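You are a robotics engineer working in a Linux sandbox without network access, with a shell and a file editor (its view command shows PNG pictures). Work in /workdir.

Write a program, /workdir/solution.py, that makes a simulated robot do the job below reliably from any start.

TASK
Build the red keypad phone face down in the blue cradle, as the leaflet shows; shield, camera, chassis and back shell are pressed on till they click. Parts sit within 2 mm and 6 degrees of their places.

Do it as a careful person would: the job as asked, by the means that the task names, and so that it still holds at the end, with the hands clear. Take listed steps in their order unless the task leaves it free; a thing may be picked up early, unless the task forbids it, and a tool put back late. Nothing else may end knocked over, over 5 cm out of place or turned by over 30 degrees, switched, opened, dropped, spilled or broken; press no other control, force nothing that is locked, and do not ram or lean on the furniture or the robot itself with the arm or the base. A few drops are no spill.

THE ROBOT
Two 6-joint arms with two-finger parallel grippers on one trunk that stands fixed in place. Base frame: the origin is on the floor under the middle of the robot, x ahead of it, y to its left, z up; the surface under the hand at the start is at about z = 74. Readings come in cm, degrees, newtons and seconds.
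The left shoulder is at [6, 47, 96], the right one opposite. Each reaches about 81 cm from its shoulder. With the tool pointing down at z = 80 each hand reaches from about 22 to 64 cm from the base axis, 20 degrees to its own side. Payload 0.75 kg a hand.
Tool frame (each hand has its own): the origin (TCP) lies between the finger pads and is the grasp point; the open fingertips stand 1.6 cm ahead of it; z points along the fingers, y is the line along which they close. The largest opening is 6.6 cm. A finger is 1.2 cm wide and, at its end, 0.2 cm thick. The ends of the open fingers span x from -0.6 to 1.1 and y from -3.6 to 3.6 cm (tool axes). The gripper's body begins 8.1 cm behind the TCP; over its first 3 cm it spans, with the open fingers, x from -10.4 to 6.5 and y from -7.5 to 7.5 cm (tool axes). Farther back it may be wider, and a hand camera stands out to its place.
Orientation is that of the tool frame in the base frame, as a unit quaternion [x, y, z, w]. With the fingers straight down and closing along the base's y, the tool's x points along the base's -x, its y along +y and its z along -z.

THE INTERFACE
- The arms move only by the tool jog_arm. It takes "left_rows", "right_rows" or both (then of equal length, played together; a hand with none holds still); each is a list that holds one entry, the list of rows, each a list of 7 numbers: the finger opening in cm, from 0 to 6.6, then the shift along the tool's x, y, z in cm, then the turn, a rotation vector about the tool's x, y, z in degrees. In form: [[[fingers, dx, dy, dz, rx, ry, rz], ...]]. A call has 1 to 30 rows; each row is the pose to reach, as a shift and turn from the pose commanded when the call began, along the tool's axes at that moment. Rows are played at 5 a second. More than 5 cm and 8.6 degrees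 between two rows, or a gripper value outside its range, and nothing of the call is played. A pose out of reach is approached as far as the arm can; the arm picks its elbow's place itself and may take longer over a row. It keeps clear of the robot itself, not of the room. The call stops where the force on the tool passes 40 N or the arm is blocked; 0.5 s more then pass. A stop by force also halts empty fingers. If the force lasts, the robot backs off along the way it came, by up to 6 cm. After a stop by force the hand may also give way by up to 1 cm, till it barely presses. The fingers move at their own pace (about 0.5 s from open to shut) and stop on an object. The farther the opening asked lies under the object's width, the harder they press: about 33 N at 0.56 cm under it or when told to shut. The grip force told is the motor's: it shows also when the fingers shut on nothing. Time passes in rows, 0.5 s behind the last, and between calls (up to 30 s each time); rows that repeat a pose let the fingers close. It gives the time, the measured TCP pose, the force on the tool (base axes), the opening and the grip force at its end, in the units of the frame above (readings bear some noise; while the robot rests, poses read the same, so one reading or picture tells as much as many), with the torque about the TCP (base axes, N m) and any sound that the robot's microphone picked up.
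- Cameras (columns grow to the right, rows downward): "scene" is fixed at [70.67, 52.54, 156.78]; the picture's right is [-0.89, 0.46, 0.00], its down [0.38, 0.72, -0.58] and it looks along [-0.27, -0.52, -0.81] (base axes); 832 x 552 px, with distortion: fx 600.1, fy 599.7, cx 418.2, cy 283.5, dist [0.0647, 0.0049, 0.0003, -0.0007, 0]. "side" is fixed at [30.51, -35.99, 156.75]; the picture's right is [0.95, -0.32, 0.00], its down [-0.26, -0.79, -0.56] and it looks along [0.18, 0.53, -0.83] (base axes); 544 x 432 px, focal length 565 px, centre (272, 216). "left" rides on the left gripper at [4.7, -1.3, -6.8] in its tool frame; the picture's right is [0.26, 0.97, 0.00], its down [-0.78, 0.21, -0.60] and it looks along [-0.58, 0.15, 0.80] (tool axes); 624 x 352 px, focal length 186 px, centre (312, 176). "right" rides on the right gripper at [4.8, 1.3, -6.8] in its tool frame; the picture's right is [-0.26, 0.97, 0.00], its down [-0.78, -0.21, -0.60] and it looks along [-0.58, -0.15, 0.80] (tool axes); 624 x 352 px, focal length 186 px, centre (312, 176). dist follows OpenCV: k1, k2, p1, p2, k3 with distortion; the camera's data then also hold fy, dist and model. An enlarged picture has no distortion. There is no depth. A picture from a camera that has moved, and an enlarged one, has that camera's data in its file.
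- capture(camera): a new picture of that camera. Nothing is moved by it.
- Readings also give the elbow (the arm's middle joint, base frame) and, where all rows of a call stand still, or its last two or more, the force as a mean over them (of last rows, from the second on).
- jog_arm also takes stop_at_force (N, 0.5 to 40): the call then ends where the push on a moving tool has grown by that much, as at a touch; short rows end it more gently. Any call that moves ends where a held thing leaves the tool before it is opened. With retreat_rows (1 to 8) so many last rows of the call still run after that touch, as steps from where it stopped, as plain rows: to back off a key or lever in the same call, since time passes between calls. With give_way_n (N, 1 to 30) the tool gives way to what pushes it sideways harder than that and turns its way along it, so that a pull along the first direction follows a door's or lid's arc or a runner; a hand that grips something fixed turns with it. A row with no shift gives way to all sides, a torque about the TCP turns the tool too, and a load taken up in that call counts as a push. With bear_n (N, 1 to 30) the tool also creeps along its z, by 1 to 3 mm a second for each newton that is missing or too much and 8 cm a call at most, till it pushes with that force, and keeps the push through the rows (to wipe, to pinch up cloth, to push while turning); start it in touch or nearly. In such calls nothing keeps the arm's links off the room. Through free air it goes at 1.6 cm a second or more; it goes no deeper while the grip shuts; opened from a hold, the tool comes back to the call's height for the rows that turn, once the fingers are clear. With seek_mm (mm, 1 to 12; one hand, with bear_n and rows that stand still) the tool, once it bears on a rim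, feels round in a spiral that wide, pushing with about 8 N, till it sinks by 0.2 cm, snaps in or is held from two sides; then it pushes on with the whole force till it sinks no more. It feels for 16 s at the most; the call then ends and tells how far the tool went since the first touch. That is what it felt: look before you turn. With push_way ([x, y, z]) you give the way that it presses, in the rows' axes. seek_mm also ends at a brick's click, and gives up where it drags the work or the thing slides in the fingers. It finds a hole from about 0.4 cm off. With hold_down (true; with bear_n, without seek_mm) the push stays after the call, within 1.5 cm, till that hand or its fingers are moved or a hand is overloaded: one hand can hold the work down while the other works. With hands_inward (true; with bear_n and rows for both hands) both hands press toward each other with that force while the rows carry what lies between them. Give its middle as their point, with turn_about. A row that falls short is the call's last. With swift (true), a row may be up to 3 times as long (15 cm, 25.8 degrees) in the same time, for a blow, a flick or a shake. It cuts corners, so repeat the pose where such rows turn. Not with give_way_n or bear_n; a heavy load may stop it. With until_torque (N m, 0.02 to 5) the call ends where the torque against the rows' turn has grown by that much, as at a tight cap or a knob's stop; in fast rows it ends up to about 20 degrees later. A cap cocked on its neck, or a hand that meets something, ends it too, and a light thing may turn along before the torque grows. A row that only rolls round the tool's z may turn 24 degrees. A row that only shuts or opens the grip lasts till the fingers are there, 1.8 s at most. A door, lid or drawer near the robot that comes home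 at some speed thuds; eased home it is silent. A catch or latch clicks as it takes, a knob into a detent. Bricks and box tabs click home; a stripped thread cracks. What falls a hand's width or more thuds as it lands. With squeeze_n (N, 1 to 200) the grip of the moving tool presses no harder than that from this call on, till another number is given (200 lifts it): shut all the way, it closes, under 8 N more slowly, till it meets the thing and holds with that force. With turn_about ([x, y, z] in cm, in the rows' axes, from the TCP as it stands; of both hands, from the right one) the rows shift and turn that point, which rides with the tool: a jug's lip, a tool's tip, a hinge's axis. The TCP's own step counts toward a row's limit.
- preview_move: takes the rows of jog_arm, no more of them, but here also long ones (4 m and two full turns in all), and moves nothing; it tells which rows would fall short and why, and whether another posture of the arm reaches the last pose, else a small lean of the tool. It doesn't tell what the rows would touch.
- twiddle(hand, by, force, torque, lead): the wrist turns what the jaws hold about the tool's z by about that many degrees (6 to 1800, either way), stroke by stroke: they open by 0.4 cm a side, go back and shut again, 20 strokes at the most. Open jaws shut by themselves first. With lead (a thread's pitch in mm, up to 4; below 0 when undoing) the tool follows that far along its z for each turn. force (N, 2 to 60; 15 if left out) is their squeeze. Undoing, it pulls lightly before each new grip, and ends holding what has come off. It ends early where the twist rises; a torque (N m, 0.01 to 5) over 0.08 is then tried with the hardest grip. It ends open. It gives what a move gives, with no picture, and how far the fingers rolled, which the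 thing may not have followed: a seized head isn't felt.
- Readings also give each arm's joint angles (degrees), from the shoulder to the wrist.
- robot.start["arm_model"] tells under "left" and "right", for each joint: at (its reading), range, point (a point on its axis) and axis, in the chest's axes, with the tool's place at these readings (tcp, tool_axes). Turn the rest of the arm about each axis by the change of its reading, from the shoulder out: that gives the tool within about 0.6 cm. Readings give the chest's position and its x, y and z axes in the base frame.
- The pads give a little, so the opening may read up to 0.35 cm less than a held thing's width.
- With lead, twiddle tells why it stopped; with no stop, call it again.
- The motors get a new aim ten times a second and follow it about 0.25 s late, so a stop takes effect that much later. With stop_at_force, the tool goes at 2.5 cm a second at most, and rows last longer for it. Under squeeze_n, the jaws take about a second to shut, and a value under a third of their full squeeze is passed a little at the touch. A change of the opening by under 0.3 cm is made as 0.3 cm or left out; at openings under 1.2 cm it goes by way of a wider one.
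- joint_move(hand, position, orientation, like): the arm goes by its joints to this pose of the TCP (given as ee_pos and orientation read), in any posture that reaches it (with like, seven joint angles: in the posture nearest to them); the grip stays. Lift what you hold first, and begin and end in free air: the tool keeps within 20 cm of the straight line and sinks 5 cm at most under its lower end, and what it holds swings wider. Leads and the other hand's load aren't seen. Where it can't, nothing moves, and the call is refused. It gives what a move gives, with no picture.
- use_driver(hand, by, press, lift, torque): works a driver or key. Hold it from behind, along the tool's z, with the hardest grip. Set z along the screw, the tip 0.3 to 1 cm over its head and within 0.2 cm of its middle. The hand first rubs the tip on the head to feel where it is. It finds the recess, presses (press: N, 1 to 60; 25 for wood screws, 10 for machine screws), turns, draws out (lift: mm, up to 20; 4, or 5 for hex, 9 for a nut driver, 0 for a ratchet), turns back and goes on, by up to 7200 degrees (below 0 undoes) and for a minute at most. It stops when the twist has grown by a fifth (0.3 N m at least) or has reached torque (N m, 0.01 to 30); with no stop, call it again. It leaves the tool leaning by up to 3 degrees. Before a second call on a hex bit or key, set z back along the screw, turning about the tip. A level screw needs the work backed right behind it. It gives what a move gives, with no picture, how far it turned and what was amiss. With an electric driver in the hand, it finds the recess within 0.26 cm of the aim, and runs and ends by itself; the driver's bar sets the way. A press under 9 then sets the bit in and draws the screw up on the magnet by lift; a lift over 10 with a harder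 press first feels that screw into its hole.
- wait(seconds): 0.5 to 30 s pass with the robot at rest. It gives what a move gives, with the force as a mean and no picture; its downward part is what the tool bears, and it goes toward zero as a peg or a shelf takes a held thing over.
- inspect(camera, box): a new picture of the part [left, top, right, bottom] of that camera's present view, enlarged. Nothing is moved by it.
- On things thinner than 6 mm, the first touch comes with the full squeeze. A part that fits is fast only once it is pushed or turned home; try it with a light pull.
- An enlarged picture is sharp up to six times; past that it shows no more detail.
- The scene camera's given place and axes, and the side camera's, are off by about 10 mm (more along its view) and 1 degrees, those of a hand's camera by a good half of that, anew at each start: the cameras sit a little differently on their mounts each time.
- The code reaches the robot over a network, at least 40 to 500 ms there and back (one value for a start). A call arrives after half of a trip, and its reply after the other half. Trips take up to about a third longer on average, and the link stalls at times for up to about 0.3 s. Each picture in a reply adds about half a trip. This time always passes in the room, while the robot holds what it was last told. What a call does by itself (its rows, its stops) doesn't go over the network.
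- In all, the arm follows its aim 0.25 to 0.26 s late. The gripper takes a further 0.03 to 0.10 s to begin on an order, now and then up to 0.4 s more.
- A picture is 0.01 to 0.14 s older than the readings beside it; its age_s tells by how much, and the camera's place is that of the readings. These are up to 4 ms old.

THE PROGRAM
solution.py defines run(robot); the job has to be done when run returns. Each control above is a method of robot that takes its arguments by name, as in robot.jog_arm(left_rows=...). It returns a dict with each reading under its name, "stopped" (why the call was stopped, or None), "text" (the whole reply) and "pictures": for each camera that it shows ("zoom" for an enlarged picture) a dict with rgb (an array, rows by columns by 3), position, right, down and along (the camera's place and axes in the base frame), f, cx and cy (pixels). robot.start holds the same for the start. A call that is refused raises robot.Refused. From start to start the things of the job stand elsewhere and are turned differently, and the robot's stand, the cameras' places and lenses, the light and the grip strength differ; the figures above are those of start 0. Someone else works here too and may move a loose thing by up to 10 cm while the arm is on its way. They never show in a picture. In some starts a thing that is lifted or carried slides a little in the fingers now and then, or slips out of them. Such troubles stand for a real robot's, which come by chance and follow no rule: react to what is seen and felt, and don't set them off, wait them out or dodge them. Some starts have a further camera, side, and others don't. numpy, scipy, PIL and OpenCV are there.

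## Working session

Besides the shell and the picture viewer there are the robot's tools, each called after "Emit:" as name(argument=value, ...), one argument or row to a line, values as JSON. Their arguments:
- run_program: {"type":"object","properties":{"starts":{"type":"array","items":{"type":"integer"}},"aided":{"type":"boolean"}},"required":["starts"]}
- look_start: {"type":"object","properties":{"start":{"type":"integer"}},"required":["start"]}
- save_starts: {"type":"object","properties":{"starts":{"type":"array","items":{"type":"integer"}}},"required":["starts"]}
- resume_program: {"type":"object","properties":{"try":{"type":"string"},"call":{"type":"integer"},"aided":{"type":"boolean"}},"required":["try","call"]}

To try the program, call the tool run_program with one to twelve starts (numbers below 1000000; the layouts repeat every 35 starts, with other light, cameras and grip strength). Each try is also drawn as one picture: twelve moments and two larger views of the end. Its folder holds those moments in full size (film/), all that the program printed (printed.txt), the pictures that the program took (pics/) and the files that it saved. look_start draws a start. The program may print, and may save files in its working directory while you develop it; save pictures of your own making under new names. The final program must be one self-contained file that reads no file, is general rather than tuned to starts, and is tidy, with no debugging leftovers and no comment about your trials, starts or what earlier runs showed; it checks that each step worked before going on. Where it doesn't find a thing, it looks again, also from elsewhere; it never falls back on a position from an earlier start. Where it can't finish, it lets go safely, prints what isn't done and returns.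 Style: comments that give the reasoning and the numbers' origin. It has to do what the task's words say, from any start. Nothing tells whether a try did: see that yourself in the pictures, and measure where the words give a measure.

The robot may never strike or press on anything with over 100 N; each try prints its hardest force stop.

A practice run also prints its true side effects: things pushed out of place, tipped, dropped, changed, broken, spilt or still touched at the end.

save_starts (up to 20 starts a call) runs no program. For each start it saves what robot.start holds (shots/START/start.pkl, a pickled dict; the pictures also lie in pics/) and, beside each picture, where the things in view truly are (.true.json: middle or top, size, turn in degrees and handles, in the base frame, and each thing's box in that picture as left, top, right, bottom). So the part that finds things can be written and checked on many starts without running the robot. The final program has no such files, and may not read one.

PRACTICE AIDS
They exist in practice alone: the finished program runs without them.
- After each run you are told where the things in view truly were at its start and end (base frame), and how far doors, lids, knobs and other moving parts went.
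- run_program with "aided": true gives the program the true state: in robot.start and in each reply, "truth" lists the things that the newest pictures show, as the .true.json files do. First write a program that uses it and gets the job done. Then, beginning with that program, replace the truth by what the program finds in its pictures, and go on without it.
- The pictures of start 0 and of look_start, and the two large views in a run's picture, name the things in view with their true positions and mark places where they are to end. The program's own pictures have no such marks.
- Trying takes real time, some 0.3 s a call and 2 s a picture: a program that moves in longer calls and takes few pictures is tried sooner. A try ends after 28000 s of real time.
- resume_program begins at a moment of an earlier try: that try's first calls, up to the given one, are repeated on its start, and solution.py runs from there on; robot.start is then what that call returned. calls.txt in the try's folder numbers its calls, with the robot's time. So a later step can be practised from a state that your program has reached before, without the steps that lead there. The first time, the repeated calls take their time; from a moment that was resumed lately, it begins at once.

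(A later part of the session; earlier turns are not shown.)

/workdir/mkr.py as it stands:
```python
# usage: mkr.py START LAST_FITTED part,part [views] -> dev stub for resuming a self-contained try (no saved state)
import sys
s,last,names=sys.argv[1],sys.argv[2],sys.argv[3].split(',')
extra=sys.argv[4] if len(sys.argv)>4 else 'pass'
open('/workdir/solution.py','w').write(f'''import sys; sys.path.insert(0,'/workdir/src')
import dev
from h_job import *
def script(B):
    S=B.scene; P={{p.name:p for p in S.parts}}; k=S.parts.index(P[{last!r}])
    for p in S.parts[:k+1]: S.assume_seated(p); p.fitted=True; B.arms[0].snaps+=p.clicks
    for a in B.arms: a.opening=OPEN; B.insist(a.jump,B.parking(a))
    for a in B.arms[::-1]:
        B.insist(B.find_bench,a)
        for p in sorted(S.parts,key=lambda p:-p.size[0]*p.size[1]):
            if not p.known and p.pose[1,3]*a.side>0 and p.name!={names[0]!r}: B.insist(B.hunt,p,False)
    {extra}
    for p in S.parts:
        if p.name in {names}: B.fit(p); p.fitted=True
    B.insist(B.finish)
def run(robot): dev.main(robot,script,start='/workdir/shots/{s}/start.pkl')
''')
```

```bash
cd /workdir && cat src/f_scene.py
```

```text
from e_space import *

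# ---------------------------------------------------------------- the scene


def misfit(seen, expected, slack):
    """How badly seen tones fit the expected ones, up to 4 (a different thing). Shade can darken anything."""
    off = seen - expected
    bright = off[..., 0] / np.where(off[..., 0] < 0, slack[..., 0] + 0.15, 0.7 * slack[..., 0])
    # Glare and the camera's tone curve change the strength of a tint more than its hue.
    power = expected[..., 1] ** 2 + expected[..., 2] ** 2
    paler = (off[..., 1] * expected[..., 1] + off[..., 2] * expected[..., 2]) ** 2 / (power + 1.2)
    return np.minimum(0.5 * bright ** 2 + 0.5 * (off[..., 1] ** 2 + off[..., 2] ** 2 - paler) / slack[..., 1] ** 2, 4)


def weigh(offsets, matches, expected, deviation):
    """Blend the candidates of each edge near its expected offset: the offset, and how sure it is."""
    weights = matches * np.exp(-0.5 * ((offsets - expected[:, None]) / np.reshape(deviation, (-1, 1))) ** 2)
    total = weights.sum(1)
    return (weights * offsets).sum(1) / np.maximum(total, 1e-9), total / (total + 0.15)


def track(views, T, doubt, reaches):
    """Fit a pose that carries the camera to the edges of things that stay put, seeking them within fewer pixels each
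    round. views(T) lists the Edges to be expected. Gives the share of them found, the pose and its covariance."""
    start, prior = T, np.linalg.inv(doubt)
    for reach in reaches:
        batches = [(-edges.leverage(T[:3, 3]), *edges.search(reach), edges.weight) for edges in views(T)]
        slopes, offsets, matches, trust = map(np.concatenate, zip(*batches))
        # Where several edges compete, a point would only hold the fit back.
        clear = trust * (matches[:, 0] / (matches.sum(1) + 1e-9)) ** 2
        step = np.zeros(6)
        for width in np.geomspace(0.7 * reach, max(0.9, reach / 5), 8):
            targets, sure = weigh(offsets, matches, slopes @ step, width)
            weighted = slopes.T * (sure * clear / (3 * width ** 2))
            covariance = np.linalg.inv(prior + weighted @ slopes)
            step = covariance @ (weighted @ targets - prior @ difference(T, start))
        T = nudged(T, step)
    return np.sum(sure * trust) / (trust.sum() + 20), T, covariance


def on_bench(points):
    return (points[..., 0] > -24) & (points[..., 0] < 15.5) & (np.abs(points[..., 1]) < 31.5)


def in_cradle(points):
    """Whether a point, or any of several, is over the phone's bed."""
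    return bool(np.any((np.abs(points[..., 0]) < 7.5) & (np.abs(points[..., 1]) < 3.5)))


class Backdrop:
    """What a picture should show of the known things, set against what it does show."""

    STEP = 4

    def __init__(self, picture, camera, things, cast):
        self.picture, self.camera = picture, camera
        shape = picture.size[::-1] // self.STEP
        rays = picture.rays(lattice(*map(np.arange, shape))[:, ::-1] * self.STEP + (self.STEP - 1) / 2)
        hits = Hits(things, camera, rays)
        downward = np.maximum(-rays @ camera[2, :3], 1e-3)
        depth = np.minimum(hits.depth, camera[2, 3] / downward)
        # The fingers are bulkier than their model toward their roots.
        fingers = (hits.paint == PAINT_NAMES.index("finger")).reshape(shape).astype(np.uint8)
        roots = cv2.dilate(fingers * (depth.reshape(shape) < 5), np.ones((11, 11), np.uint8))
        clear = (fingers | roots).ravel() == 0
        usable = clear & on_bench(carry(camera, rays * depth[:, None]))
        coarse = tones(cv2.resize(picture.soft, shape[::-1], interpolation=cv2.INTER_AREA)).reshape(-1, 3)
        # Exposure and colour cast are the common offset of all tones. An enlargement shows too little to tell it.
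        self.cast = np.median((coarse - hits.tones)[usable], 0) if picture.whole and usable.any() else cast
        self.seen = tones(picture.soft) - np.float32(self.cast)
        layers = hits.tones, PAINT_SLACK[hits.paint], np.where(clear, depth, 0), usable, hits.thing > 0
        self.expected, slack, self.depth, self.valid, self.on_part = (
            layer.reshape(*shape, *layer.shape[1:]).repeat(self.STEP, 0).repeat(self.STEP, 1).astype(np.float32)
            for layer in layers)
        # The model's edges may lie a few pixels off, so the best of the nearby tones counts.
        moves = [(0, 0), (0, 3), (0, -3), (3, 0), (-3, 0)]
        misfits = [misfit(self.seen, *(np.roll(a, move, (0, 1)) for a in (self.expected, slack))) for move in moves]
        self.strange = np.min(misfits, 0)
        # Parts bear print and small fittings that their models leave out, so a mismatch on them says less.
        self.layers = np.dstack([self.seen, self.strange * (1 - 0.45 * self.on_part)])

    def _lookup(self, image, pixels):
        pixels = pixels.astype(np.float32)
        return cv2.remap(image, pixels[..., 0], pixels[..., 1], cv2.INTER_LINEAR)

    def point(self, pixels):
        return carry(self.camera, self.picture.rays(pixels) * self.depth[pixels[:, 1], pixels[:, 0], None])

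    def clashes(self, part):
        """For each pixel: how badly what is seen there, and what is expected there, fit the part's main colours."""
        shares = np.bincount(part.paints, part.areas * (1 + 2 * (part.normals[:, 2] > 0.9)))
        paints = np.flatnonzero(shares > 0.05 * shares.sum())
        return [np.min([misfit(image, PAINT_TONES[k], PAINT_SLACK[k]) for k in paints], 0)
                for image in (self.seen, self.expected)]

    def spots(self, part):
        """Places where something of the part's colours and size lies that the model doesn't explain, best first."""
        seen, behind = self.clashes(part)
        gain = np.maximum(self.strange - seen, 0) * self.valid * (1 - 0.7 * self.on_part)
        gain += (behind < 1) * self.stray_lines[1]
        across = np.sqrt(part.size[0] * part.size[1]) * self.picture.f / np.percentile(self.depth[self.valid > 0], 30)
        response = cv2.GaussianBlur(gain, (0, 0), 0.35 * across) - cv2.GaussianBlur(gain, (0, 0), 0.9 * across)
        highest = cv2.dilate(response, np.ones((int(across) + 1,) * 2, np.uint8))
        rows, columns = np.nonzero((response == highest) & (response > 0.1) & (self.valid > 0))
        points = self.point(np.c_[columns, rows])
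        return points[np.argsort(-response[rows, columns] / (1 + length(points - part.centre()) / 25))]

    def support(self, part, poses):
        """For poses of a part: how much better the picture is explained with it there, per area of the part."""
        views = inverse(self.camera) @ poses
        points = carry(views, part.points)
        normals = part.normals @ np.swapaxes(views[..., :3, :3], -1, -2)
        pixels = self.picture.pixels(points)
        found = self._lookup(self.layers, pixels)
        shown = self._lookup(self.depth, pixels) > points[..., 2] - 0.4
        expected = shaded(np.broadcast_to(part.paints, shown.shape), poses[..., 2, :3] @ part.normals.T)
        gain = found[..., 3] - misfit(found[..., :3], expected, PAINT_SLACK[part.paints])
        # The share of the picture that each point stands for, scaled to the distance of the first pose.
        scale = points[0, :, 2].mean() ** 2 / np.maximum(points[..., 2], 5) ** 3
        areas = part.areas * np.maximum(-np.sum(normals * points, -1), 0) * scale
        return np.sum(gain * areas * shown, -1) / part.area

    @cached_property
    def stray_lines(self):
        """The edges on the bench that the known things don't explain, smeared so that a search can home in on them.
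        There are two layers: lines, and how far they run all ways, unlike those along a shadow."""
        seen, expected = lines(self.seen, 0.5, 0.035), lines(self.expected, 2.5, 0.008)
        seen *= np.clip(1 - 1.5 * (expected * seen.conj()).real / (np.abs(seen) + 1e-6), 0, 1)
        seen *= self.valid > self.on_part
        smear = 6 * cv2.GaussianBlur(np.dstack([seen.real, seen.imag, np.abs(seen)]), (0, 0), 8)
        return smear[..., :2].copy(), smear[..., 2] - length(smear[..., :2])

    def traced(self, part, poses):
        """For poses of a part: the share of its outline that lies on stray lines. Lines that all run one way,
        as along a shadow, count for nothing."""
        pixels = self.picture.pixels(carry(inverse(self.camera) @ poses, np.vstack(part.rims)))
        rims = (pixels @ [1, 1j]).reshape(len(poses), 2, -1)
        steps = (np.roll(rims, 1, -1) - rims).reshape(len(poses), -1)
        across = -np.exp(2j * np.angle(steps))
        hits = np.clip((self._lookup(self.stray_lines[0], pixels) @ [1, 1j] / across).real, 0, 1) * np.abs(steps)
        return (hits.sum(1) - np.abs(np.sum(hits * across, 1))) / np.abs(steps).sum(1)

    def outlined(self, part, relief):
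        """Like resting, for a part that has the colour of what it lies on and shows mainly by its outline."""
        pixels = np.argwhere((np.max(self.clashes(part), 0) < 1) & (self.valid > self.on_part))[:, ::-1]
        if len(pixels) < 0.02 * self.valid.size:
            return []
        spots = self.point(DICE.choice(pixels, 8000))
        poses = pose(place=spots) @ spin(2, DICE.uniform(0, 360, len(spots)))
        # Weighted so that, as with support, a right pose scores 1 to 2 and a wrong one less.
        return self.resting(part, spots[self.traced(part, poses).argmax()], relief,
                            lambda *lying: 3 * self.traced(*lying) + 0.5 * self.support(*lying) - 0.6)

    def resting(self, part, spot, relief, support=None):
        """The likeliest ways for the part to lie near a spot, as (support, pose, whether it lies flat on a face)."""
        def judge(poses, flat):
            poses, margin, ledge = relief.rest(part, poses, 0.03 if flat else 0.1)
            # A part stays only where its middle is over the points that it touches, and leans only on a ledge.
            unlikely = 2 * np.clip(-0.1 - margin, 0, 0.5) + 0.7 * ((ledge < 0.1) & (not flat))
            return (support or self.support)(part, np.vstack([anchor[None], poses]))[1:] - unlikely, poses

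        reach, centred = 0.12 * part.size[0] + 0.08, shift(*-part.middle)
        middle = spot + unit(self.camera[:3, 3] - spot) * part.size[2]
        anchor, count = pose(place=middle) @ centred, 400
        slopes = DICE.uniform(10, 70, 2 * count) * min(1, 3 / part.size[0])
        askew = spin(0, slopes) @ spin(2, DICE.uniform(0, 360, 2 * count))
        kinds = [(np.eye(4), True, 0), (spin(0, 180), True, 0.25 if part.small else 0.6), (askew, False, 0.15)]
        if part.small:
            kinds.append((spin(0, 90) @ spin(2, 90 * DICE.integers(4, size=count)), True, 0.15))
        found = []
        for attitude, flat, oddness in kinds:
            draws = max(count, np.size(attitude) // 16)
            places = pose(place=middle + DICE.normal(0, reach, (draws, 3)))
            seeds = places @ spin(2, DICE.uniform(0, 360, draws)) @ attitude @ centred
            if not flat:
                # A part that leans a little looks much like one of the flat poses found so far; a large one always does.
                steps = DICE.normal(0, 1, (2, count, 6)) * [min(reach, 0.4), min(reach, 0.4), 0, 10, 10, 6]
                near = [nudged(T, some, carry(T, part.middle)) for (_, T, _), some in zip(found, steps)]
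                seeds = np.vstack(near + [seeds] * bool(part.small))
            values, seeds = judge(seeds, flat)
            for _ in range(2):
                seed = seeds[values.argmax()]
                doubt = spread(reach / 2, reach / 2, 0, [0 if flat else min(10, 25 / part.size[0])] * 2, 10)
                about = carry(seed, part.middle)
                step, value = climb(lambda steps: judge(nudged(seed, steps, about), flat)[0],
                                    np.zeros(6), doubt, 6, 120)
                found.append((value - oddness, judge(nudged(seed, step[None], about), flat)[1][0], flat))
                values[length(difference(seeds, seed)[:, 3:]) < 60] = -9
        return sorted(found, key=lambda entry: -entry[0])


class Scene:
    """Where the parts are, kept up to date from the hand cameras."""

    # Between two looks a part near the hand may have been nudged; this also lets the nearest view outweigh older ones.
    DRIFT = spread(0.03, 0.03, 0.005, 0.1, 0.1, 0.4)
    LYING = spread(0.1, 0.1, 0.015, 0.3, 0.3, 3)
    LOOSE = spread(0.1, 0.1, 0.1, 5, 5, 5)

    def __init__(self):
        self.bench, self.parts = kit()
        self.shares, self.evidence, self.agreement = {}, {}, 0

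    def things(self, *but):
        return [self.bench] + [part for part in self.parts if part.known and part.grip is None and part not in but]

    def assume_seated(self, part):
        part.pose, part.known, part.spread = part.twin(part.goal(), part.pose), True, self.LYING / 4

    def snapshot(self):
        return self.shares, self.evidence, [(part.pose, part.grip, part.spread) for part in self.parts]

    def restore(self, snapshot):
        self.shares, self.evidence, states = snapshot
        for part, state in zip(self.parts, states):
            part.pose, part.grip, part.spread = state

    def backdrop(self, arm, picture, tool, *but):
        riders = [thing for thing in arm.riders(tool) if thing not in but]
        backdrop = Backdrop(picture, tool @ arm.mount, self.things(*but) + riders, arm.cast)
        arm.cast = backdrop.cast
        return backdrop

    def align(self, arm, picture, doubt, tries):
        """The tool's rough pose and its covariance, from the best of fits that start within the doubt about it."""
        things, reach = self.things(), np.sqrt(np.diag(doubt)[:3].max()) * picture.f / 8

        def views(tool):
            return [Edges(picture, tool @ arm.mount, things + arm.riders(tool), range(len(things)))]

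        starts = DICE.multivariate_normal(np.zeros(6), 0.6 * doubt, tries) * (np.arange(tries) > 0)[:, None]
        reaches = [pixels for pixels in (30, 22, 15, 10, 6, 3) if pixels < 4 * reach + 7]
        fits = [track(views, start, doubt, reaches) for start in nudged(arm.tool, starts)]
        _, tool, covariance = max(fits, key=lambda fit: fit[0])
        return tool, 4 * covariance

    def fit(self, arm, pictures, tool, doubt):
        """Fit the tool's pose and the parts' poses to the edges in pictures from one place; the first is a whole view.
        Notes for each thing in view what share of its edges was found, and returns the tool's pose."""
        things = self.things() + arm.riders(tool)
        used = [k for k, thing in enumerate(things) if thing not in arm.fingers]
        # What lies under a cover that has clicked shows too little of itself to be followed.
        free = [thing for thing in things if isinstance(thing, Part)]
        free = free[max((k for k, part in enumerate(free) if part.fitted and part.clicks and part.covers), default=0):]
        column = {thing: slice(7 * k + 6, 7 * k + 12) for k, thing in enumerate(free)}
        covariance = np.zeros((7 * len(free) + 6,) * 2)
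        covariance[:6, :6] = doubt
        for part in free:
            # Little shows of what lies under a held cover, and the cover's own edges must not draw it along.
            near = length(part.centre() - tool[:3, 3]) < 6 + part.size[0] / 2
            near &= part is arm.held or not (arm.held and arm.held.covers)
            covariance[column[part], column[part]] = part.spread + self.DRIFT * (1 if near else 0.05)
            # Blur and shade change a part's seeming size by some 0.2 mm, which must not be taken for distance.
            covariance[column[part].stop, column[part].stop] = (0.025 / part.size[:2].mean()) ** 2
        prior, gone = np.linalg.inv(covariance), np.zeros(len(covariance))
        # The arm creeps a little between the pictures.
        creeps = [inverse(arm.tool) @ arm.tool_at(picture.joints) for picture in pictures]
        for count in (1, len(pictures), len(pictures)):
            batches = []
            for picture, creep in zip(pictures[:count], creeps):
                arm.riders(tool @ creep)
                edges = Edges(picture, tool @ creep @ arm.mount, things, used)
                slopes = np.zeros((len(edges.thing), len(prior)))
                slopes[:, :6] = -edges.leverage(tool[:3, 3])
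                for part in free:
                    own = edges.thing == things.index(part)
                    slopes[own, column[part]] = edges.leverage(part.pose[:3, 3])[own]
                    slopes[own, column[part].stop] = np.sum(edges.gain[own] * (edges.world[own] - part.centre()), 1)
                    slopes[own, :6] *= part is not arm.held
                deviation = np.clip(np.sqrt(np.sum(slopes @ covariance * slopes, 1)), 1.2, 9)
                offsets, matches = edges.search(int(2.5 * deviation.max(initial=1)))
                batches.append((slopes, offsets, matches, deviation, edges.weight, edges.thing))
            slopes, offsets, matches, deviation, trust, owner = map(np.concatenate, zip(*batches))
            step = np.zeros(len(prior))
            for narrowing in np.linspace(1, 0, 6):
                width = deviation ** narrowing
                targets, sure = weigh(offsets, matches, slopes @ step, width)
                # Neighbouring points share their errors, so each counts as a third.
                weighted = slopes.T * (sure * trust / (3 * width ** 2))
                covariance = np.linalg.inv(prior + weighted @ slopes)
                step = covariance @ (weighted @ targets - prior @ gone)
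            gone += step
            gone[12::7] = 0
            arm.riders(tool)
            for part in free:
                part.pose = nudged(part.pose, step[column[part]])
            if arm.held:
                arm.held.grip = inverse(tool) @ arm.held.pose
            tool = nudged(tool, step[:6])
            posterior, covariance = covariance, 4 * covariance
        arm.riders(tool)
        for part in free:
            part.spread = posterior[column[part], column[part]]
        totals, hits = (np.bincount(owner, weights, len(things)) for weights in (trust, trust * sure))
        self.shares = {thing: hit / total for thing, hit, total in zip(things, hits, totals) if total > 8}
        self.evidence = dict(zip(things, hits - 0.7 * (totals - hits)))
        still = [thing is not arm.held for thing in things]
        self.agreement = hits @ still / (totals @ still + 10)
        return tool

    def look(self, arm, point=None, across=None):
        """Take the whole view and, if wanted, an enlargement at a point of the scene; update the arm and the parts."""
        pictures = [arm.picture()]
        if point is not None:
            pictures.append(arm.picture(carry(inverse(arm.tool), point), across))
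        before, doubt = self.snapshot(), arm.tool_spread()
        # A right fit finds 0.5 to 0.9 of the expected edges. One at the low end stands only after a wider search,
        # and a poor one only if even that search comes back to where the joints say the tool is.
        for wider, tries, enough in ((0, 1 + int(5 * np.sqrt(doubt[0, 0])), 0.55), (1, 20, 0.45)):
            widened = doubt + wider * spread(np.ones(3), np.full(3, 2))
            tool = self.fit(arm, pictures, *self.align(arm, pictures[0], widened, tries))
            off = difference(tool, arm.tool)
            if self.agreement > (0.25 if wider and length(off[:3]) < 0.2 and length(off[3:]) < 0.6 else enough):
                arm.learn(tool)
                return pictures
            self.restore(before)
        return None

    def refind(self, arm, part, pictures):
        """Search close by for a part that has settled, or slid in the fingers, farther than its edges can be followed.
        The result stands only if clearly more of the part's edges are found with it."""
        tool, before, share, evidence = arm.tool, self.snapshot(), self.shares.get(part, 0), self.evidence[part]
        backdrop, about = self.backdrop(arm, pictures[-1], tool, part), part.centre()
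        doubt = np.r_[np.full(3, 0.2), np.full(3, min(12, 25 / part.size[0]))]
        if part is arm.held:
            about, doubt = carry(tool, TIP), np.array([0.25, 0.02, 0.25, 1, 12, 1])
        axes = np.kron(np.eye(2), tool[:3, :3] if part is arm.held else np.eye(3))

        def merit(steps):
            poses = np.vstack([part.pose[None], nudged(part.pose, steps @ axes.T, about)])
            return backdrop.support(part, poses)[1:] - 0.03 * length(steps / doubt) ** 2

        part.pose = nudged(part.pose, axes @ climb(merit, np.zeros(6), spread(doubt), 9)[0], about)
        if part is arm.held:
            part.grip = inverse(tool) @ part.pose
        part.spread = self.LOOSE / 2
        self.fit(arm, pictures, tool, arm.tool_spread())
        if self.shares.get(part, 0) < share + 0.08 or self.evidence[part] < evidence:
            self.restore(before)

    def settle(self, arm, part, pictures, level, floating=False):
        """Try whether a part lies as level and as high as another pose. The dark gaps and shadows round a small part
        can make it seem larger, and so nearer and askew; the plain reading stands unless the pictures deny it."""
        before, share = self.snapshot(), self.shares.get(part, 0)
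        eye, seen = carry(inverse(level) @ arm.tool, arm.mount[:3, 3]), inverse(level) @ part.pose
        top = carry(seen, part.high * UP)
        top = eye + (top - eye) * (part.high[2] - eye[2]) / (top[2] - eye[2])
        part.pose, part.spread = level @ shift(top[0], top[1], 0) @ spin(2, heading(seen)), self.LYING
        self.fit(arm, pictures, arm.tool, arm.tool_spread())
        if self.shares.get(part, 0) < (0.5 if floating else max(share - (0.02 if part.covers else 0.08), 0.45)):
            self.restore(before)

    def orient(self, arm, part, pictures, like):
        """Once a part's outline is placed, its small marks tell its ends and its faces apart. If they don't, or if
        it has been fitted, it is taken to be turned as in another pose, or else upright."""
        turns = spin(2, np.arange(0, 360, 90 if np.ptp(part.size[:2]) < 0.25 * part.size[0] else 180))
        turns = np.vstack([turns, spin(0, 180) @ turns]) if part.small else turns
        ways = part.pose @ pose(place=part.middle) @ turns @ pose(place=-part.middle)
        merits = self.backdrop(arm, pictures[-1], arm.tool, part).support(part, ways)
        alike = np.sum(ways[:, :3, :3] * like[:3, :3], (1, 2))
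        best = np.argmax(merits + 0.025 * alike + part.fitted * (alike > 2.9) + 0.03 * ways[:, 2, 2])
        part.pose = part.twin(ways[best], like)
        if best:
            part.spread = part.spread + self.LYING
            self.fit(arm, pictures, arm.tool, arm.tool_spread())

    def review(self, arm, part, pictures, like=None):
        """Weigh the readings of a lying part that its edges alone leave open."""
        self.orient(arm, part, pictures, part.pose if like is None else like)
        if length(part.pose[:3, 3] - part.goal()[:3, 3]) < 0.6 and tilt(part.pose) < 30:
            before = self.snapshot()
            self.settle(arm, part, pictures, part.goal())
            # A large part that is beside its place rests on the rim or the pins, not on the floor.
            if not (part.small or part.seated(0.3, 5)):
                self.restore(before)
        elif part.small and tilt(part.pose) < 20:
            level = pose(place=part.pose[:3, 3]) @ spin(2, heading(part.pose))
            relief = Relief(self.things(part), -0.05)
            (rests, level), (_, margin), _ = relief.rest(part, np.array([part.pose, level]), 0.03)
            if margin > 0 and (tilt(part.pose) > 1 or abs((part.pose - level)[2, 3]) > 0.03):
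                self.settle(arm, part, pictures, level, (part.pose - rests)[2, 3] > 0.1)

    def guesses(self, backdrop, part, spot, relief):
        """The poses worth a close check for a part near a spot, as (pose, whether it lies flat), best first."""
        found = backdrop.resting(part, spot, relief)[:1]
        if found[0][0] > 0.3 and not part.small:
            # The spot may have been anywhere on a large part.
            found += backdrop.resting(part, carry(found[0][1], part.middle), relief)[:1]
        if found[0][0] < 2 and not part.covers:
            found = [entry for entry in backdrop.outlined(part, relief)[:1] if entry[0] > 0.8] or found
        if in_cradle(spot):
            # The relief knows no holes and no sloping rims, and the crowded phone lends a part much less support.
            # Glare can take all of it, but a large part's edges still tell.
            own = np.array([part.pose, part.twin(part.goal(), part.pose)])
            found += zip(backdrop.support(part, own) + part.covers, own, (False, True))
        found = [entry for entry in found if entry[0] > (0.12 if in_cradle(entry[1][:3, 3]) else 0.8)]
        return [entry[1:] for entry in sorted(found, key=lambda entry: -entry[0])[:1 + 2 * in_cradle(spot)]]

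    def find(self, arm, part, whole):
        """Search a whole view for a part that is not where it was thought to be, and check each candidate closely."""
        before, part.known, tool = part.pose, False, arm.tool_at(whole.joints)
        relief, spots = Relief(self.things(), -0.05), list(self.backdrop(arm, whole, tool).spots(part)[:3])
        if in_cradle(part.centre()) and whole.inside(whole.pixels(carry(inverse(tool @ arm.mount), part.centre())), 40):
            spots.insert(0, part.centre())
        for spot in spots:
            pictures = [whole, arm.picture(carry(inverse(arm.tool), spot), 2 + 1.3 * part.size[0])]
            for guess, flat in self.guesses(self.backdrop(arm, pictures[1], arm.tool), part, spot, relief):
                state = self.snapshot()
                part.pose, part.known = guess, True
                for _ in range(2):
                    part.spread = self.LYING if flat else self.LOOSE
                    self.fit(arm, pictures, arm.tool, arm.tool_spread())
                if self.shares.get(part, 0) < 0.6 and not flat:
                    self.refind(arm, part, pictures)
                self.review(arm, part, pictures, before)
                # Glare beside the phone's edges can pass for half of a small part, so a stray one must show better.
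                if self.shares.get(part, 0) > (0.57 if part.small and length(part.offset()[:2]) > 0.6 else 0.5):
                    return True
                self.restore(state)
                part.known = False
        return False


def calibrate_mount(arm):
    """Find how the camera sits on the gripper, from pictures of the fingers at three openings. False if it fails."""
    shots = []
    for opening in (1.5, 4.0, OPEN):
        arm.grip(opening, 1)
        shots += [(arm.gap, picture) for picture in (arm.picture(), arm.picture(TIP, 2 + opening / 2))]
    stated, doubt = arm.read_mount, spread(np.full(3, 0.7), np.full(3, 0.5))

    def views(some):
        def edges(mount):
            for arm.gap, picture in some:
                yield Edges(picture, mount, arm.riders(np.eye(4)), [0, 1], 4)
        return edges

    # The camera is off most along its view, so the fit starts from several places on that line.
    starts = stated @ shift(0, 0, np.array([0, -0.8, 0.8, -1.8, 1.8]))
    rough = max((track(views(shots[::2]), start, doubt, (24, 10, 4)) for start in starts), key=lambda fit: fit[0])[1]
    share, mount, _ = track(views(shots), rough, doubt, (8, 3))
    if share > 0.7:
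        arm.mount = mount
    return share > 0.7
```

```bash
cd /workdir && cat src/dev.py mk.py; cat src/c_vision.py
```

```text
# dev wrapper: logging, overlays, snapshots, resume
import os
os.environ['OPENBLAS_NUM_THREADS']='1'; os.environ['OMP_NUM_THREADS']='1'
import sys,time,pickle,traceback,functools,json,glob,re
import h_job,f_scene,d_arm,g_plan
from h_job import *
cv2.setNumThreads(1)
np.set_printoptions(precision=2,suppress=True,linewidth=220)
NAMES={'front housing':'housing','display module':'display','rubber keypad':'keypad','earpiece capsule':'earpiece','blue microphone':'microphone','green main board':'board','processor shield':'shield','camera module':'camera','brass buzzer motor':'buzzer','grey chassis':'chassis','round loudspeaker':'loudspeaker','white torch lamp':'lamp','yellow battery':'battery','red back shell':'shell'}
class G: f=None; calls=0; t=0; n=0; B=None; depth=0; truth={}; stops=[]
def log(*a):
    if G.f: print(f'[{G.calls} {G.t:.0f}]'+' '*G.depth,*a,file=G.f,flush=True)
def wrapped(d,p=360): return (d+p/2)%p-p/2
def fmt(T): return f'({T[0,3]:.2f} {T[1,3]:.2f} {T[2,3]:.2f} h{heading(T):.1f} t{tilt(T):.1f})'
class Proxy:
    def __init__(s,r): s._r=r; s.start=r.start; s.Refused=r.Refused
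    def __getattr__(s,n):
        f=getattr(s._r,n)
        def g(**k):
            r=G.reply=f(**k); G.calls+=1; G.t=r.get('t',G.t)
            if r.get('stopped'): log('STOPPED',r['stopped']); G.stops.append(G.calls)
            extra=[l for l in r['text'].split('\n') if not re.match(r'(t:|left_|right_|chest|left joints|right joints|truth)',l)] if n not in('capture','inspect') else []
            extra=[l for l in extra if not l.startswith('stop')]
            if extra: log('TEXT',' | '.join(extra)[:400])
            for t in r.get('truth') or []:
                if isinstance(t,dict) and t.get('name') in NAMES: G.truth[NAMES[t['name']]]=t
            return r
        return g
def state(B):
    return dict(parts=[(p.pose,p.grip,p.spread,p.known) for p in B.scene.parts],active=B.active and B.active.hand,
        fitted=[p.name for p in B.scene.parts if p.fitted],misc=(B.taken_from,B.hold_seen),
        arms=[{**{k:v for k,v in vars(a).items() if k not in('robot','fingers','held','reply','whole','other')},'held':a.held and a.held.name} for a in B.arms])
def restore(B,st):
    P={p.name:p for p in B.scene.parts}
    for p,s in zip(B.scene.parts,st['parts']): p.pose,p.grip,p.spread,p.known=s
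    for a,s in zip(B.arms,st['arms']): vars(a).update({k:v for k,v in s.items() if k!='band'}); a.held=P.get(s['held'])
    B.active=next((a for a in B.arms if a.hand==st['active']),None); [setattr(p,'fitted',p.name in st['fitted']) for p in B.scene.parts]; B.taken_from,B.hold_seen=st.get('misc',(None,False))
def overlay(S,arm,pic,tool):
    tool=tool@inverse(arm.tool)@arm.tool_at(pic.joints); things=S.things()+arm.riders(tool)
    E=Edges(pic,tool@arm.mount,things,range(len(things)),spacing=5); im=(255*(pic.rgb[...,::-1]/255.)**0.7).astype(np.uint8).copy()
    if len(E.thing):
        off,m=E.search(3); w=weigh(off,m,np.zeros(len(m)),1.2)[1]
        for p,x in zip(E.pixel,w): cv2.circle(im,tuple(int(16*v) for v in p),12,(0,255,0) if x>.5 else (255,0,255),-1,cv2.LINE_AA,4)
    return im
def pack(p):
    return dict(png=cv2.imencode('.jpg',p.rgb,[cv2.IMWRITE_JPEG_QUALITY,98,cv2.IMWRITE_JPEG_SAMPLING_FACTOR,cv2.IMWRITE_JPEG_SAMPLING_FACTOR_444])[1],f=p.f,centre=p.centre,read_pose=p.read_pose,joints=p.joints)
def unpack(d):
    T=d['read_pose']; p=Picture(dict(rgb=cv2.imdecode(d['png'],1),f=d['f'],cx=d['centre'][0]+.5,cy=d['centre'][1]+.5,right=T[:3,0],down=T[:3,1],along=T[:3,2],position=T[:3,3]),d['f']<200); p.joints=d['joints']; return p
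def wrap(cls,name,before=None,after=None,indent=True):
    f=getattr(cls,name)
    @functools.wraps(f)
    def g(*a,**k):
        c=before(*a,**k) if before else None; G.depth+=indent
        try: r=f(*a,**k)
        finally: G.depth-=indent
        if after: after(c,r,*a,**k)
        return r
    setattr(cls,name,g)
def install():
    def fit_b(S,arm,pics,tool,doubt,*a): return state(G.B),arm.held and arm.held.grip
    def fit_a(c,r,S,arm,pics,tool,doubt,*a):
        if sys._getframe(2).f_code.co_name=='refind' and S.shares.get(sys._getframe(2).f_locals['part'],0)<sys._getframe(2).f_locals['share']+0.08: return
        G.n+=1; near=[p for p in S.parts if p in S.shares and length(p.centre()-r[:3,3])<7]
        log(f'fit#{G.n} {arm.hand[0]} agr{S.agreement:.2f} inn',difference(r,arm.tool),' '.join(f'{p.name[:5]}{S.shares[p]:.2f}' for p in near),*(('grip',difference(arm.held.grip,c[1])) if arm.held else ()))
        im=np.hstack([overlay(S,arm,p,r) for p in pics]); arm.riders(r)
        cv2.imwrite(f'look/{G.n:03}.jpg',cv2.putText(im,str(G.n),(4,16),0,.55,(0,255,255)),[cv2.IMWRITE_JPEG_QUALITY,88])
        pickle.dump(dict(state=c[0],hand=arm.hand,pics=[pack(p) for p in pics],tool=tool,doubt=doubt,out=r),open(f'look/{G.n:03}.pkl','wb'))
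    wrap(Scene,'fit',fit_b,fit_a)
    def rest_a(c,r,bd,part,spot,relief,*x):
        log('resting',part.name,spot,' '.join(f'{v:.2f}{fmt(T)}' for v,T,_ in r[:3]))
        G.n+=1; pickle.dump(dict(state=state(G.B),hand=G.B.active.hand,pics=[pack(bd.picture)],part=part.name,spot=spot),open(f'look/{G.n:03}r.pkl','wb'))
    wrap(Backdrop,'resting',None,rest_a)
    wrap(Scene,'find',None,lambda c,r,S,arm,p,w,*a: log('find',p.name,r,fmt(p.pose)))
    wrap(Scene,'refind',lambda S,a,p,*x: p.pose,lambda c,r,S,a,p,*x: log('refind',p.name,difference(p.pose,c)) if c is not p.pose else None)
    wrap(Scene,'settle',lambda S,a,p,*x: (p.pose,S.shares.get(p,0)),lambda c,r,S,a,p,*x: log('settle',p.name,'was',difference(c[0],p.twin(p.goal(),c[0])),f'{c[1]:.2f}','kept' if c[0] is p.pose else f'now {S.shares.get(p,0):.2f}'))
    wrap(h_job,'calibrate_mount',None,lambda c,r,arm: log('mount',r,difference(arm.mount,arm.read_mount)))
    wrap(Builder,'hunt',lambda B,p,*x: log('hunt',p.name))
    def pick_b(B,arm,p,g):
        pickle.dump(state(B),open(f'state_{G.calls}.pkl','wb')); t=p.pose@g; log('PICK',p.name,fmt(p.pose),arm.hand,f'lean{180-tilt(t):.0f} camlow{t[2,0]<0} room{float(arm.room(t)):.1f} tip',carry(g,TIP),f'z{carry(g,TIP_CORNERS)[:,2].min():.2f} w{grip_width(p,g):.2f}')
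    wrap(Builder,'pick',pick_b,lambda c,r,B,arm,p,g: log('picked',bool(arm.held),p.known,'gap',arm.gap,*(('vs plan',difference(inverse(p.grip),g)) if arm.held else ())))
    def put_b(B,arm,place,precise):
        p=arm.held; log('PUT',p.name,fmt(place()),precise,f'room{float(arm.room(place()@inverse(p.grip))):.1f}'); return p
    def put_a(p,r,B,arm,place,precise): log('put done' if not arm.held else 'put REPLAN',precise,p.known,fmt(p.pose),'off',difference(p.pose,p.twin(p.goal() if precise else place(),p.pose)))
    wrap(Builder,'put',put_b,put_a)
    a0=Builder.aim
    def aim(B,arm,place,planned):
        try: r=a0(B,arm,place,planned)
        except Stopped: log('put REPLAN',difference(arm.held.grip,planned),B.hold_seen); raise
        log('aim',difference(arm.held.pose,arm.held.twin(place(),arm.held.pose)),'raised',round((r@arm.held.grip)[2,3]-place()[2,3],2)); return r
    Builder.aim=aim
    wrap(Builder,'check',None,lambda c,r,B,arm,p,*x: r or log('CHECK FAILED',p.name,B.scene.shares.get(p)))
    wrap(Scene,'look',None,lambda c,r,S,*x: r or log('LOOK FAILED'),False)
    wrap(Scene,'orient',lambda S,a,p,*x: p.pose,lambda c,r,S,a,p,*x: log('ORIENT',p.name,fmt(c),'->',fmt(p.pose)) if length(difference(p.twin(p.pose,c),c)[3:])>30 else None)
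    wrap(Builder,'confirm',lambda B,ps: log('confirm'),lambda c,r,B,ps: log('confirmed',r is None,r and r.name,*[f'{p.name}:{B.scene.shares.get(p,0):.2f}{p.offset()[:3]}' for p in ps]))
    wrap(Builder,'refit',lambda B,p: log('REFIT',p.name,p.known,p.offset()),lambda c,r,B,p: log('refitted',p.name,p.offset()))
    f0=Builder.land
    def land(*a): r=f0(*a); log('land' if r else 'land CAUGHT',carry(a[0].tool,TIP)-carry(a[1],TIP)); return r
    Builder.land=staticmethod(land)
    wrap(Builder,'press',lambda B,p: (pickle.dump(state(B),open(f'state_{G.calls}.pkl','wb')),log('PRESS',p.name)),lambda c,r,B,p: log('pressed',[a.snaps for a in B.arms],'off',difference(p.pose,p.twin(p.goal(),p.pose))))
    wrap(Arm,'edge',lambda a,goal,*x,**k: goal-carry(a.tool,TIP),lambda c,r,a,goal,*x,**k: log('edge want',c,'miss',carry(a.tool,TIP)-goal,'F',G.reply[a.hand+'_ft_force']))
    wrap(Arm,'straight',None,lambda c,r,a,T,*x,**k: log('straight miss',difference(a.tool,T),'band',a.band_offset))
    wrap(Arm,'grip',lambda a,*x,**k: carry(a.tool,TIP),lambda c,r,a,o,*x,**k: log('grip',round(float(o),2),'gap',a.gap,'force',G.reply[a.hand+'_grasp_force'],'moved',carry(a.tool,TIP)-c))
    def jog_a(c,r,a,cmds,**k):
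        if sys._getframe(2).f_code.co_name=='bear_down': log('bear tip',carry(a.tool,TIP),'F',G.reply[a.hand+'_ft_force'])
        pickle.dump(dict(call=G.calls,hand=a.hand,t=G.t,before=c[0],cmd0=a.linkage.backward(c[1]),band=c[2],cmds=a.linkage.backward(cmds),after=a.joints,ok=r,opt=k,why=sys._getframe(2).f_code.co_name,F=G.reply[a.hand+'_ft_force'],held=a.held and a.held.name),G.moves); G.moves.flush()
    G.moves=open('moves.pkl','wb'); wrap(Arm,'jog',lambda a,*x,**k:(a.joints,a.command,a.band_offset.copy()),jog_a,False)
    def part_b(B,p,*x):
        log('=====',p.name); pickle.dump(state(B),open(f'state_{G.calls}.pkl','wb'))
    wrap(Builder,'fit',part_b)
    wrap(Builder,'survey',None,lambda c,r,B: compare(B))
def main(robot,script,resume=None,start=None):
    os.makedirs('look',exist_ok=True); G.f=open('log.txt','w'); install(); t0=time.time()
    P=Proxy(robot)
    if resume: P.start=pickle.load(open(os.path.dirname(resume)+'/start.pkl','rb'))
    if start: P.start=pickle.load(open(start,'rb'))
    pickle.dump(dict(P.start),open('start.pkl','wb'))
    B=G.B=Builder(P)
    if start:
        r=robot.wait(seconds=0.5)
        for a in B.arms: a.read(r); a.command=a.linkage.forward(a.joints+a.band(a.joints)[0])
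    if resume:
        restore(B,pickle.load(open(resume,'rb'))); G.calls=int(re.findall(r'state_(\d+)',resume)[0])
    try: script(B)
    except Exception: print(''.join(traceback.format_exc().splitlines(True)[-5:])[-500:]); log(traceback.format_exc())
    pickle.dump(state(B),open(f'state_{G.calls}.pkl','wb'))
    print(f'calls {G.calls} t {G.t:.0f} real {time.time()-t0:.0f} cpu {time.process_time():.0f} stops {G.stops} fitted {sum(p.fitted for p in B.scene.parts)}')
def layout_truth(s):
    T={}
    for f in glob.glob(f'/workdir/shots/{s%35}/pics/*.true.json'):
        for t in json.load(open(f))['things']:
            if t['name'] in NAMES: T[NAMES[t['name']]]=t
    h=T['housing']['centre']; o=np.array([min((46.5,51.5),key=lambda v:abs(v+6.5-h[0])),min((12,7,2,-3),key=lambda v:abs(v+10-h[1])),74])
    return T,o
def compare(B):
    T,o=layout_truth(int(re.findall(r'start(\d+)',os.getcwd())[0])); bad=[]
    for p in B.scene.parts:
        if p.name not in T: continue
        t=T[p.name]; d=p.centre()-(np.array(t['centre'])-o); dy=wrapped(heading(p.pose)-t['yaw']-90,p.period) if p.period else 0
        line=f"{p.name} {p.known} d{d} yaw{dy:.0f} tilt{tilt(p.pose):.0f}/{t['tilt']}"; log(line)
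        if not p.known or length(d)>.2 or abs(tilt(p.pose)-t['tilt'])>4 or abs(dy)>3: bad.append(line)
    print('survey:',bad or 'ok')
# usage: mk.py  -> dev stub, whole job;  mk.py part,part,... [state.pkl]  -> dev stub that fits these parts only
import sys,os
if len(sys.argv)==1:
    body='''    try: B.build()
    except dev.Trouble as t: print('TROUBLE',t); dev.log('TROUBLE',t)
    B.insist(B.finish)'''; r=None
else:
    names=sys.argv[1].split(','); r=os.path.abspath(sys.argv[2]) if len(sys.argv)>2 else None
    body=f'''    if {r is None}: B.survey()
    for p in B.scene.parts:
        if p.name in {names}: B.fit(p); p.fitted=True
    B.insist(B.finish)'''
open('/workdir/solution.py','w').write(f'''import sys; sys.path.insert(0,'/workdir/src')
import dev
def script(B):
{body}
def run(robot): dev.main(robot,script,{r!r})
''')
from a_geometry import *
from b_models import *

# ------------------------------------------------------------------ vision


def tones(rgb):
    """Log colours as (brightness, two tints). Exposure and colour cast only add a constant to them,
    and shade changes mainly the first; the tints, which are steadier, count 2.5 times."""
    mix = np.array([[1 / 3, 1 / 3, 1 / 3], [1.25, 0, -1.25], [-0.72, 1.44, -0.72]], np.float32)
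    return np.log(np.asarray(rgb, np.float32) + 12) @ mix.T


PAINT_NAMES = list(PAINTS)
PAINT_TONES = tones([PAINTS[name][0] for name in PAINT_NAMES])
PAINT_SLACK = np.array([(*PAINTS[name][1:], 0.13)[:2] for name in PAINT_NAMES])


def shaded(paints, upward):
    """Expected tones of painted faces: the light comes from above, so walls look about 0.65 as bright."""
    expected = PAINT_TONES[paints]
    expected[..., 0] += 0.42 * (np.clip(upward, -0.5, 1) - 1)
    return expected


def lines(image, blur, faint):
    """The edges in a picture of tones, as complex numbers: twice the angle across the edge, and a length that
    nears 1 where the slope is well over a faint one."""
    soft = cv2.GaussianBlur(image, (0, 0), blur)
    power = np.sum((np.gradient(soft, axis=1) + 1j * np.gradient(soft, axis=0)) ** 2, -1)
    return power / (np.abs(power) + faint ** 2)


class Picture:
    def __init__(self, shot, whole=True):
        self.rgb, self.whole = shot["rgb"], whole
        self.f, self.centre = shot["f"], np.array([shot["cx"], shot["cy"]]) - 0.5
        self.size = np.array(self.rgb.shape[1::-1])
        axes = Rotation.from_matrix(np.c_[shot["right"], shot["down"], shot["along"]]).as_matrix()
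        self.read_pose = pose(axes, shot["position"])
        self.soft = cv2.GaussianBlur(self.rgb.astype(np.float32), (0, 0), 0.7)

    def pixels(self, points):
        """Where points, given in the camera's frame, show."""
        return self.centre + self.f * points[..., :2] / np.maximum(points[..., 2:], 1e-3)

    def rays(self, pixels):
        return np.c_[(pixels - self.centre) / self.f, np.ones(len(pixels))]

    def inside(self, pixels, border=0):
        return np.all((pixels >= border) & (pixels <= self.size - 1 - border), -1)

    def colours(self, pixels):
        pixels = pixels.astype(np.float32)
        if not pixels.size:
            return np.zeros(pixels.shape[:-1] + (3,), np.float32)
        return cv2.remap(self.soft, pixels[..., 0], pixels[..., 1], cv2.INTER_LINEAR, borderMode=cv2.BORDER_REPLICATE)


class Hits:
    """What rays from the camera meet first: depth, thing, solid, paint and the face's normal."""

    def __init__(self, things, camera, rays):
        n = len(rays)
        self.depth, self.normal = np.full(n, np.inf), np.tile(UP, (n, 1))
        self.thing, self.solid = np.full(n, -1), np.full(n, -1)
        self.paint = np.full(n, PAINT_NAMES.index("table"))
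        directions = unit(rays)
        for k, thing in enumerate(things):
            view = inverse(thing.pose) @ camera
            eye, R = view[:3, 3], view[:3, :3]
            middles = (thing.middles - eye) @ R
            # A ray can only hit a solid whose bounding sphere it meets.
            near = (directions @ middles.T) ** 2 >= np.sum(middles ** 2, 1) - thing.radii ** 2
            for j in np.flatnonzero(near.any(0)):
                solid, which = thing.solids[j], np.flatnonzero(near[:, j])
                depth, face = solid.pierce(eye, rays[which] @ R.T)
                first = depth < self.depth[which]
                which = which[first]
                self.depth[which], self.thing[which], self.solid[which] = depth[first], k, j
                self.paint[which] = PAINT_NAMES.index(solid.paint)
                self.normal[which] = solid.normals[face[first]] @ thing.pose[:3, :3].T
        self.tones = shaded(self.paint, self.normal[:, 2])


class Edges:
    """Points on the edges that a picture should show, each with the colour step expected across it."""

    def __init__(self, picture, camera, things, used, spacing=6.0, most=500):
        self.picture = picture
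        found = [self._spread(things[k], k, camera, spacing, most) for k in used]
        self.thing, self.solid, self.point, self.way = map(np.concatenate, zip(*found))
        self.project(camera, things)
        n = len(self.thing)
        sides = np.vstack([self.pixel + side * self.across for side in (-1.3, 1.3, -3.0, 3.0)])
        hits = Hits(things, camera, picture.rays(sides))
        depth, tone, owner = hits.depth.reshape(4, n), hits.tones.reshape(4, n, 3), hits.thing.reshape(4, n)
        own = ((owner == self.thing) & (hits.solid.reshape(4, n) == self.solid))[:2]
        margin = 0.05 + 6 * self.seen[:, 2] / picture.f
        in_view = own.any(0) & (depth[:2].min(0) > self.seen[:, 2] - margin)
        self.step = tone[1] - tone[0]
        self.slack = PAINT_SLACK[hits.paint, 0].reshape(4, n)[:2].max(0)
        # Next to another edge the step is smeared: there it counts less.
        crowded = length(tone[2] - tone[0]) + length(tone[3] - tone[1])
        trust = np.array([things[k].solids[j].trust for k, j in zip(self.thing, self.solid)])
        # Steel is about as grey as the table, but what it mirrors nearly always sets it off.
        strength = np.maximum(length(self.step), 0.35 * (self.slack > 0.65) * np.not_equal(*owner[:2]))
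        self.weight = trust * np.clip(strength, 0, 1) * np.where(crowded > 0.5 * strength, 0.3, 1)
        self.keep(in_view & (strength > 0.2) & (trust > 0))

    def _spread(self, thing, k, camera, spacing, most):
        picture, view = self.picture, inverse(camera) @ thing.pose
        ends = carry(view, thing.ends)
        facing = np.einsum("efi,ei->ef", thing.edge_normals @ view[:3, :3].T, ends[:, 0]) < 0
        shown = np.where(thing.smooth, facing[:, 0] != facing[:, 1], facing.any(1))
        # Cut each edge to the picture's four borders.
        lo, hi = (4 - picture.centre) / picture.f, (picture.size - 5 - picture.centre) / picture.f
        inward = ends @ np.array([[1, 0, -lo[0]], [-1, 0, hi[0]], [0, 1, -lo[1]], [0, -1, hi[1]]]).T
        a, b = inward[:, 0], inward[:, 1]
        cut = a / np.where(a == b, 1e-9, a - b)
        first, last = np.where(a < 0, cut, 0).max(1), np.where(b < 0, cut, 1).min(1)
        shown &= (first < last) & ~((a < 0) & (b < 0)).any(1)
        span = ends[:, 1] - ends[:, 0]
        pixels = length(picture.pixels(ends[:, 0] + last[:, None] * span)
                        - picture.pixels(ends[:, 0] + first[:, None] * span)) * shown
        total = np.cumsum(pixels)
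        # Small things get closer points, so that their short edges have some.
        spacing = max(min(spacing, max(total[-1] / 120, 2.0)), total[-1] / most)
        marks = np.arange(spacing / 2, total[-1], spacing)
        edge = np.searchsorted(total, marks)
        along = last[edge] - (last - first)[edge] * (total[edge] - marks) / pixels[edge]
        way = thing.ends[edge, 1] - thing.ends[edge, 0]
        return np.full(len(edge), k), thing.edge_solid[edge], thing.ends[edge, 0] + along[:, None] * way, unit(way)

    def keep(self, which):
        for name, value in vars(self).items():
            if isinstance(value, np.ndarray):
                setattr(self, name, value[which])

    def project(self, camera, things):
        poses = np.array([thing.pose for thing in things])[self.thing]
        self.world = np.einsum("nij,nj->ni", poses[:, :3, :3], self.point) + poses[:, :3, 3]
        self.seen = carry(inverse(camera), self.world)
        self.pixel = self.picture.pixels(self.seen)
        way = np.einsum("nij,nj->ni", poses[:, :3, :3], self.way) @ camera[:3, :3]
        tangent = unit(self.picture.pixels(self.seen + 0.01 * way) - self.pixel)
        self.across = np.c_[tangent[:, 1], -tangent[:, 0]]
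        # Pixels that the edge moves across itself for 1 cm of the point's motion along each scene axis.
        depth = self.seen[:, 2:]
        gain = np.c_[self.across, -np.sum(self.across * self.seen[:, :2], 1, keepdims=True) / depth]
        self.gain = (gain * self.picture.f / depth) @ camera[:3, :3].T

    def leverage(self, about):
        """Pixels across for a nudge (cm and degrees) of the points about a place."""
        return np.c_[self.gain, np.cross(self.world - about, self.gain) * np.pi / 180]

    def likeness(self, step):
        """1 where a colour step is the expected one, 0 where it is absent or another one."""
        expected = np.broadcast_to(self.step[:, None], step.shape).copy()
        slack = self.slack[:, None]
        expected[..., 0] = np.clip(step[..., 0], expected[..., 0] - slack, expected[..., 0] + slack)
        power = np.maximum(np.sum(expected ** 2, -1), 0.04)
        share = np.sum(step * expected, -1) / power
        aside = np.sum((step - share[..., None] * expected) ** 2, -1) / power
        return np.clip(1.8 * share, 0, 1) * np.clip(2.6 - share, 0.15, 1) * np.exp(-3 * aside)

    def search(self, reach):
        """Candidates for each edge within reach pixels: their offsets and how well they match."""
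        offsets = np.arange(-reach - 2, reach + 3)
        line = self.pixel[:, None] + offsets[:, None] * self.across[:, None]
        tangent = np.c_[-self.across[:, 1], self.across[:, 0]][:, None]
        colour = sum(self.picture.colours(line + t * tangent) for t in (-1.2, 0, 1.2)) / 3
        tone = tones(colour)
        match = self.likeness(tone[:, 4:] - tone[:, :-4])
        slope = length(colour[:, 2:] - colour[:, :-2])
        before, here, after = slope[:, :-2], slope[:, 1:-1], slope[:, 2:]
        peak = (here >= before) & (here > after) & self.picture.inside(line[:, 2:-2], 2)
        fine = np.clip((after - before) / (2 * np.maximum(2 * here - before - after, 1e-3)), -0.5, 0.5)
        match = match * peak * np.clip(here / 8, 0, 1)
        best = np.argsort(-match, 1)[:, :4]
        return np.take_along_axis(offsets[2:-2] + fine, best, 1), np.take_along_axis(match, best, 1)
```

```bash
cd /workdir && cat build.py && python3 build.py /tmp/chk.py; python3 mkr.py 2808 board shield "P['shield'].pose=shift(0,4,3)"; cat solution.py; cat lg.sh
```

```text
# writes the self-contained solution.py from src/[a-h]_*.py
import glob,re,ast,builtins,sys
doc=open('/workdir/src/head.txt').read()
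body=[]
for f in sorted(glob.glob('/workdir/src/[a-h]_*.py')):
    body.append(re.sub(r'^from [a-h]_\w+ import \*\n','',open(f).read(),flags=re.M).strip('\n'))
text=doc+'\n'+'\n\n\n'.join(body)+'\n'
out=sys.argv[1] if len(sys.argv)>1 else '/workdir/solution.py'
open(out,'w').write(text)
tree=ast.parse(text)
# unused functions, attributes and locals
words=re.findall(r'[A-Za-z_]\w*',text)
from collections import Counter
loads=Counter(n.id for n in ast.walk(tree) if isinstance(n,ast.Name) and isinstance(n.ctx,ast.Load))
loads+=Counter(n.attr for n in ast.walk(tree) if isinstance(n,ast.Attribute) and isinstance(n.ctx,ast.Load))
for n in ast.walk(tree):
    if isinstance(n,(ast.FunctionDef,ast.ClassDef)) and not loads[n.name] and n.name not in('run','__init__'): print('unused',n.name)
    if isinstance(n,ast.Attribute) and isinstance(n.ctx,ast.Store) and not loads[n.attr]: print('unused attr',n.attr,n.lineno)
    if isinstance(n,ast.FunctionDef):
        L={m.id for m in ast.walk(n) if isinstance(m,ast.Name) and isinstance(m.ctx,ast.Load)}
        for v in {m.id for m in ast.walk(n) if isinstance(m,ast.Name) and isinstance(m.ctx,ast.Store)}|{a.arg for a in n.args.args}:
            if v not in L and v not in('_','self'): print('unused local',v,n.name)
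tops=Counter(n.name for n in tree.body if isinstance(n,(ast.FunctionDef,ast.ClassDef)))
for n in tree.body:
    if isinstance(n,ast.Assign):
        for m in ast.walk(n.targets[0]):
            if isinstance(m,ast.Name):
                tops[m.id]+=1
                if not loads[m.id]: print('unused global',m.id)
print('twice:',[k for k,v in tops.items() if v>1])
defined=set(tops)|set(dir(builtins))|{n.id for n in ast.walk(tree) if isinstance(n,ast.Name) and isinstance(n.ctx,ast.Store)}|{a.arg for a in ast.walk(tree) if isinstance(a,ast.arg)}|{n.name for n in ast.walk(tree) if isinstance(n,(ast.FunctionDef,ast.ExceptHandler))}|{'np','cv2','suppress','ConvexHull','Rotation'}
print('undefined:',{n.id for n in ast.walk(tree) if isinstance(n,ast.Name)}-defined)
print(len(text.splitlines()),'lines; too long:',[k+1 for k,l in enumerate(text.splitlines()) if len(l)>120])
twice: []
undefined: {'cached_property'}
2236 lines; too long: [1287]
import sys; sys.path.insert(0,'/workdir/src')
import dev
from h_job import *
def script(B):
    S=B.scene; P={p.name:p for p in S.parts}; k=S.parts.index(P['board'])
    for p in S.parts[:k+1]: S.assume_seated(p); p.fitted=True; B.arms[0].snaps+=p.clicks
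    for a in B.arms: a.opening=OPEN; B.insist(a.jump,B.parking(a))
    for a in B.arms[::-1]:
        B.insist(B.find_bench,a)
        for p in sorted(S.parts,key=lambda p:-p.size[0]*p.size[1]):
            if not p.known and p.pose[1,3]*a.side>0 and p.name!='shield': B.insist(B.hunt,p,False)
    P['shield'].pose=shift(0,4,3)
    for p in S.parts:
        if p.name in ['shield']: B.fit(p); p.fitted=True
    B.insist(B.finish)
def run(robot): dev.main(robot,script,start='/workdir/shots/2808/start.pkl')
#!/bin/bash
# lg.sh RUN [from-part] [width] [to-part] : short log
f=$(ls -d /workdir/runs/$1)/log.txt
sed -n "/===== ${2:-housing}/,/===== ${4:-zzz}/p" $f | grep -a -v -E "edge want|straight miss|fit#|grip [0-9]|resting|bear tip|settle|stops so far|land \[" | sed -E 's/ +/ /g; s/camlow(True|False) //' | cut -c1-${3:-150}
```

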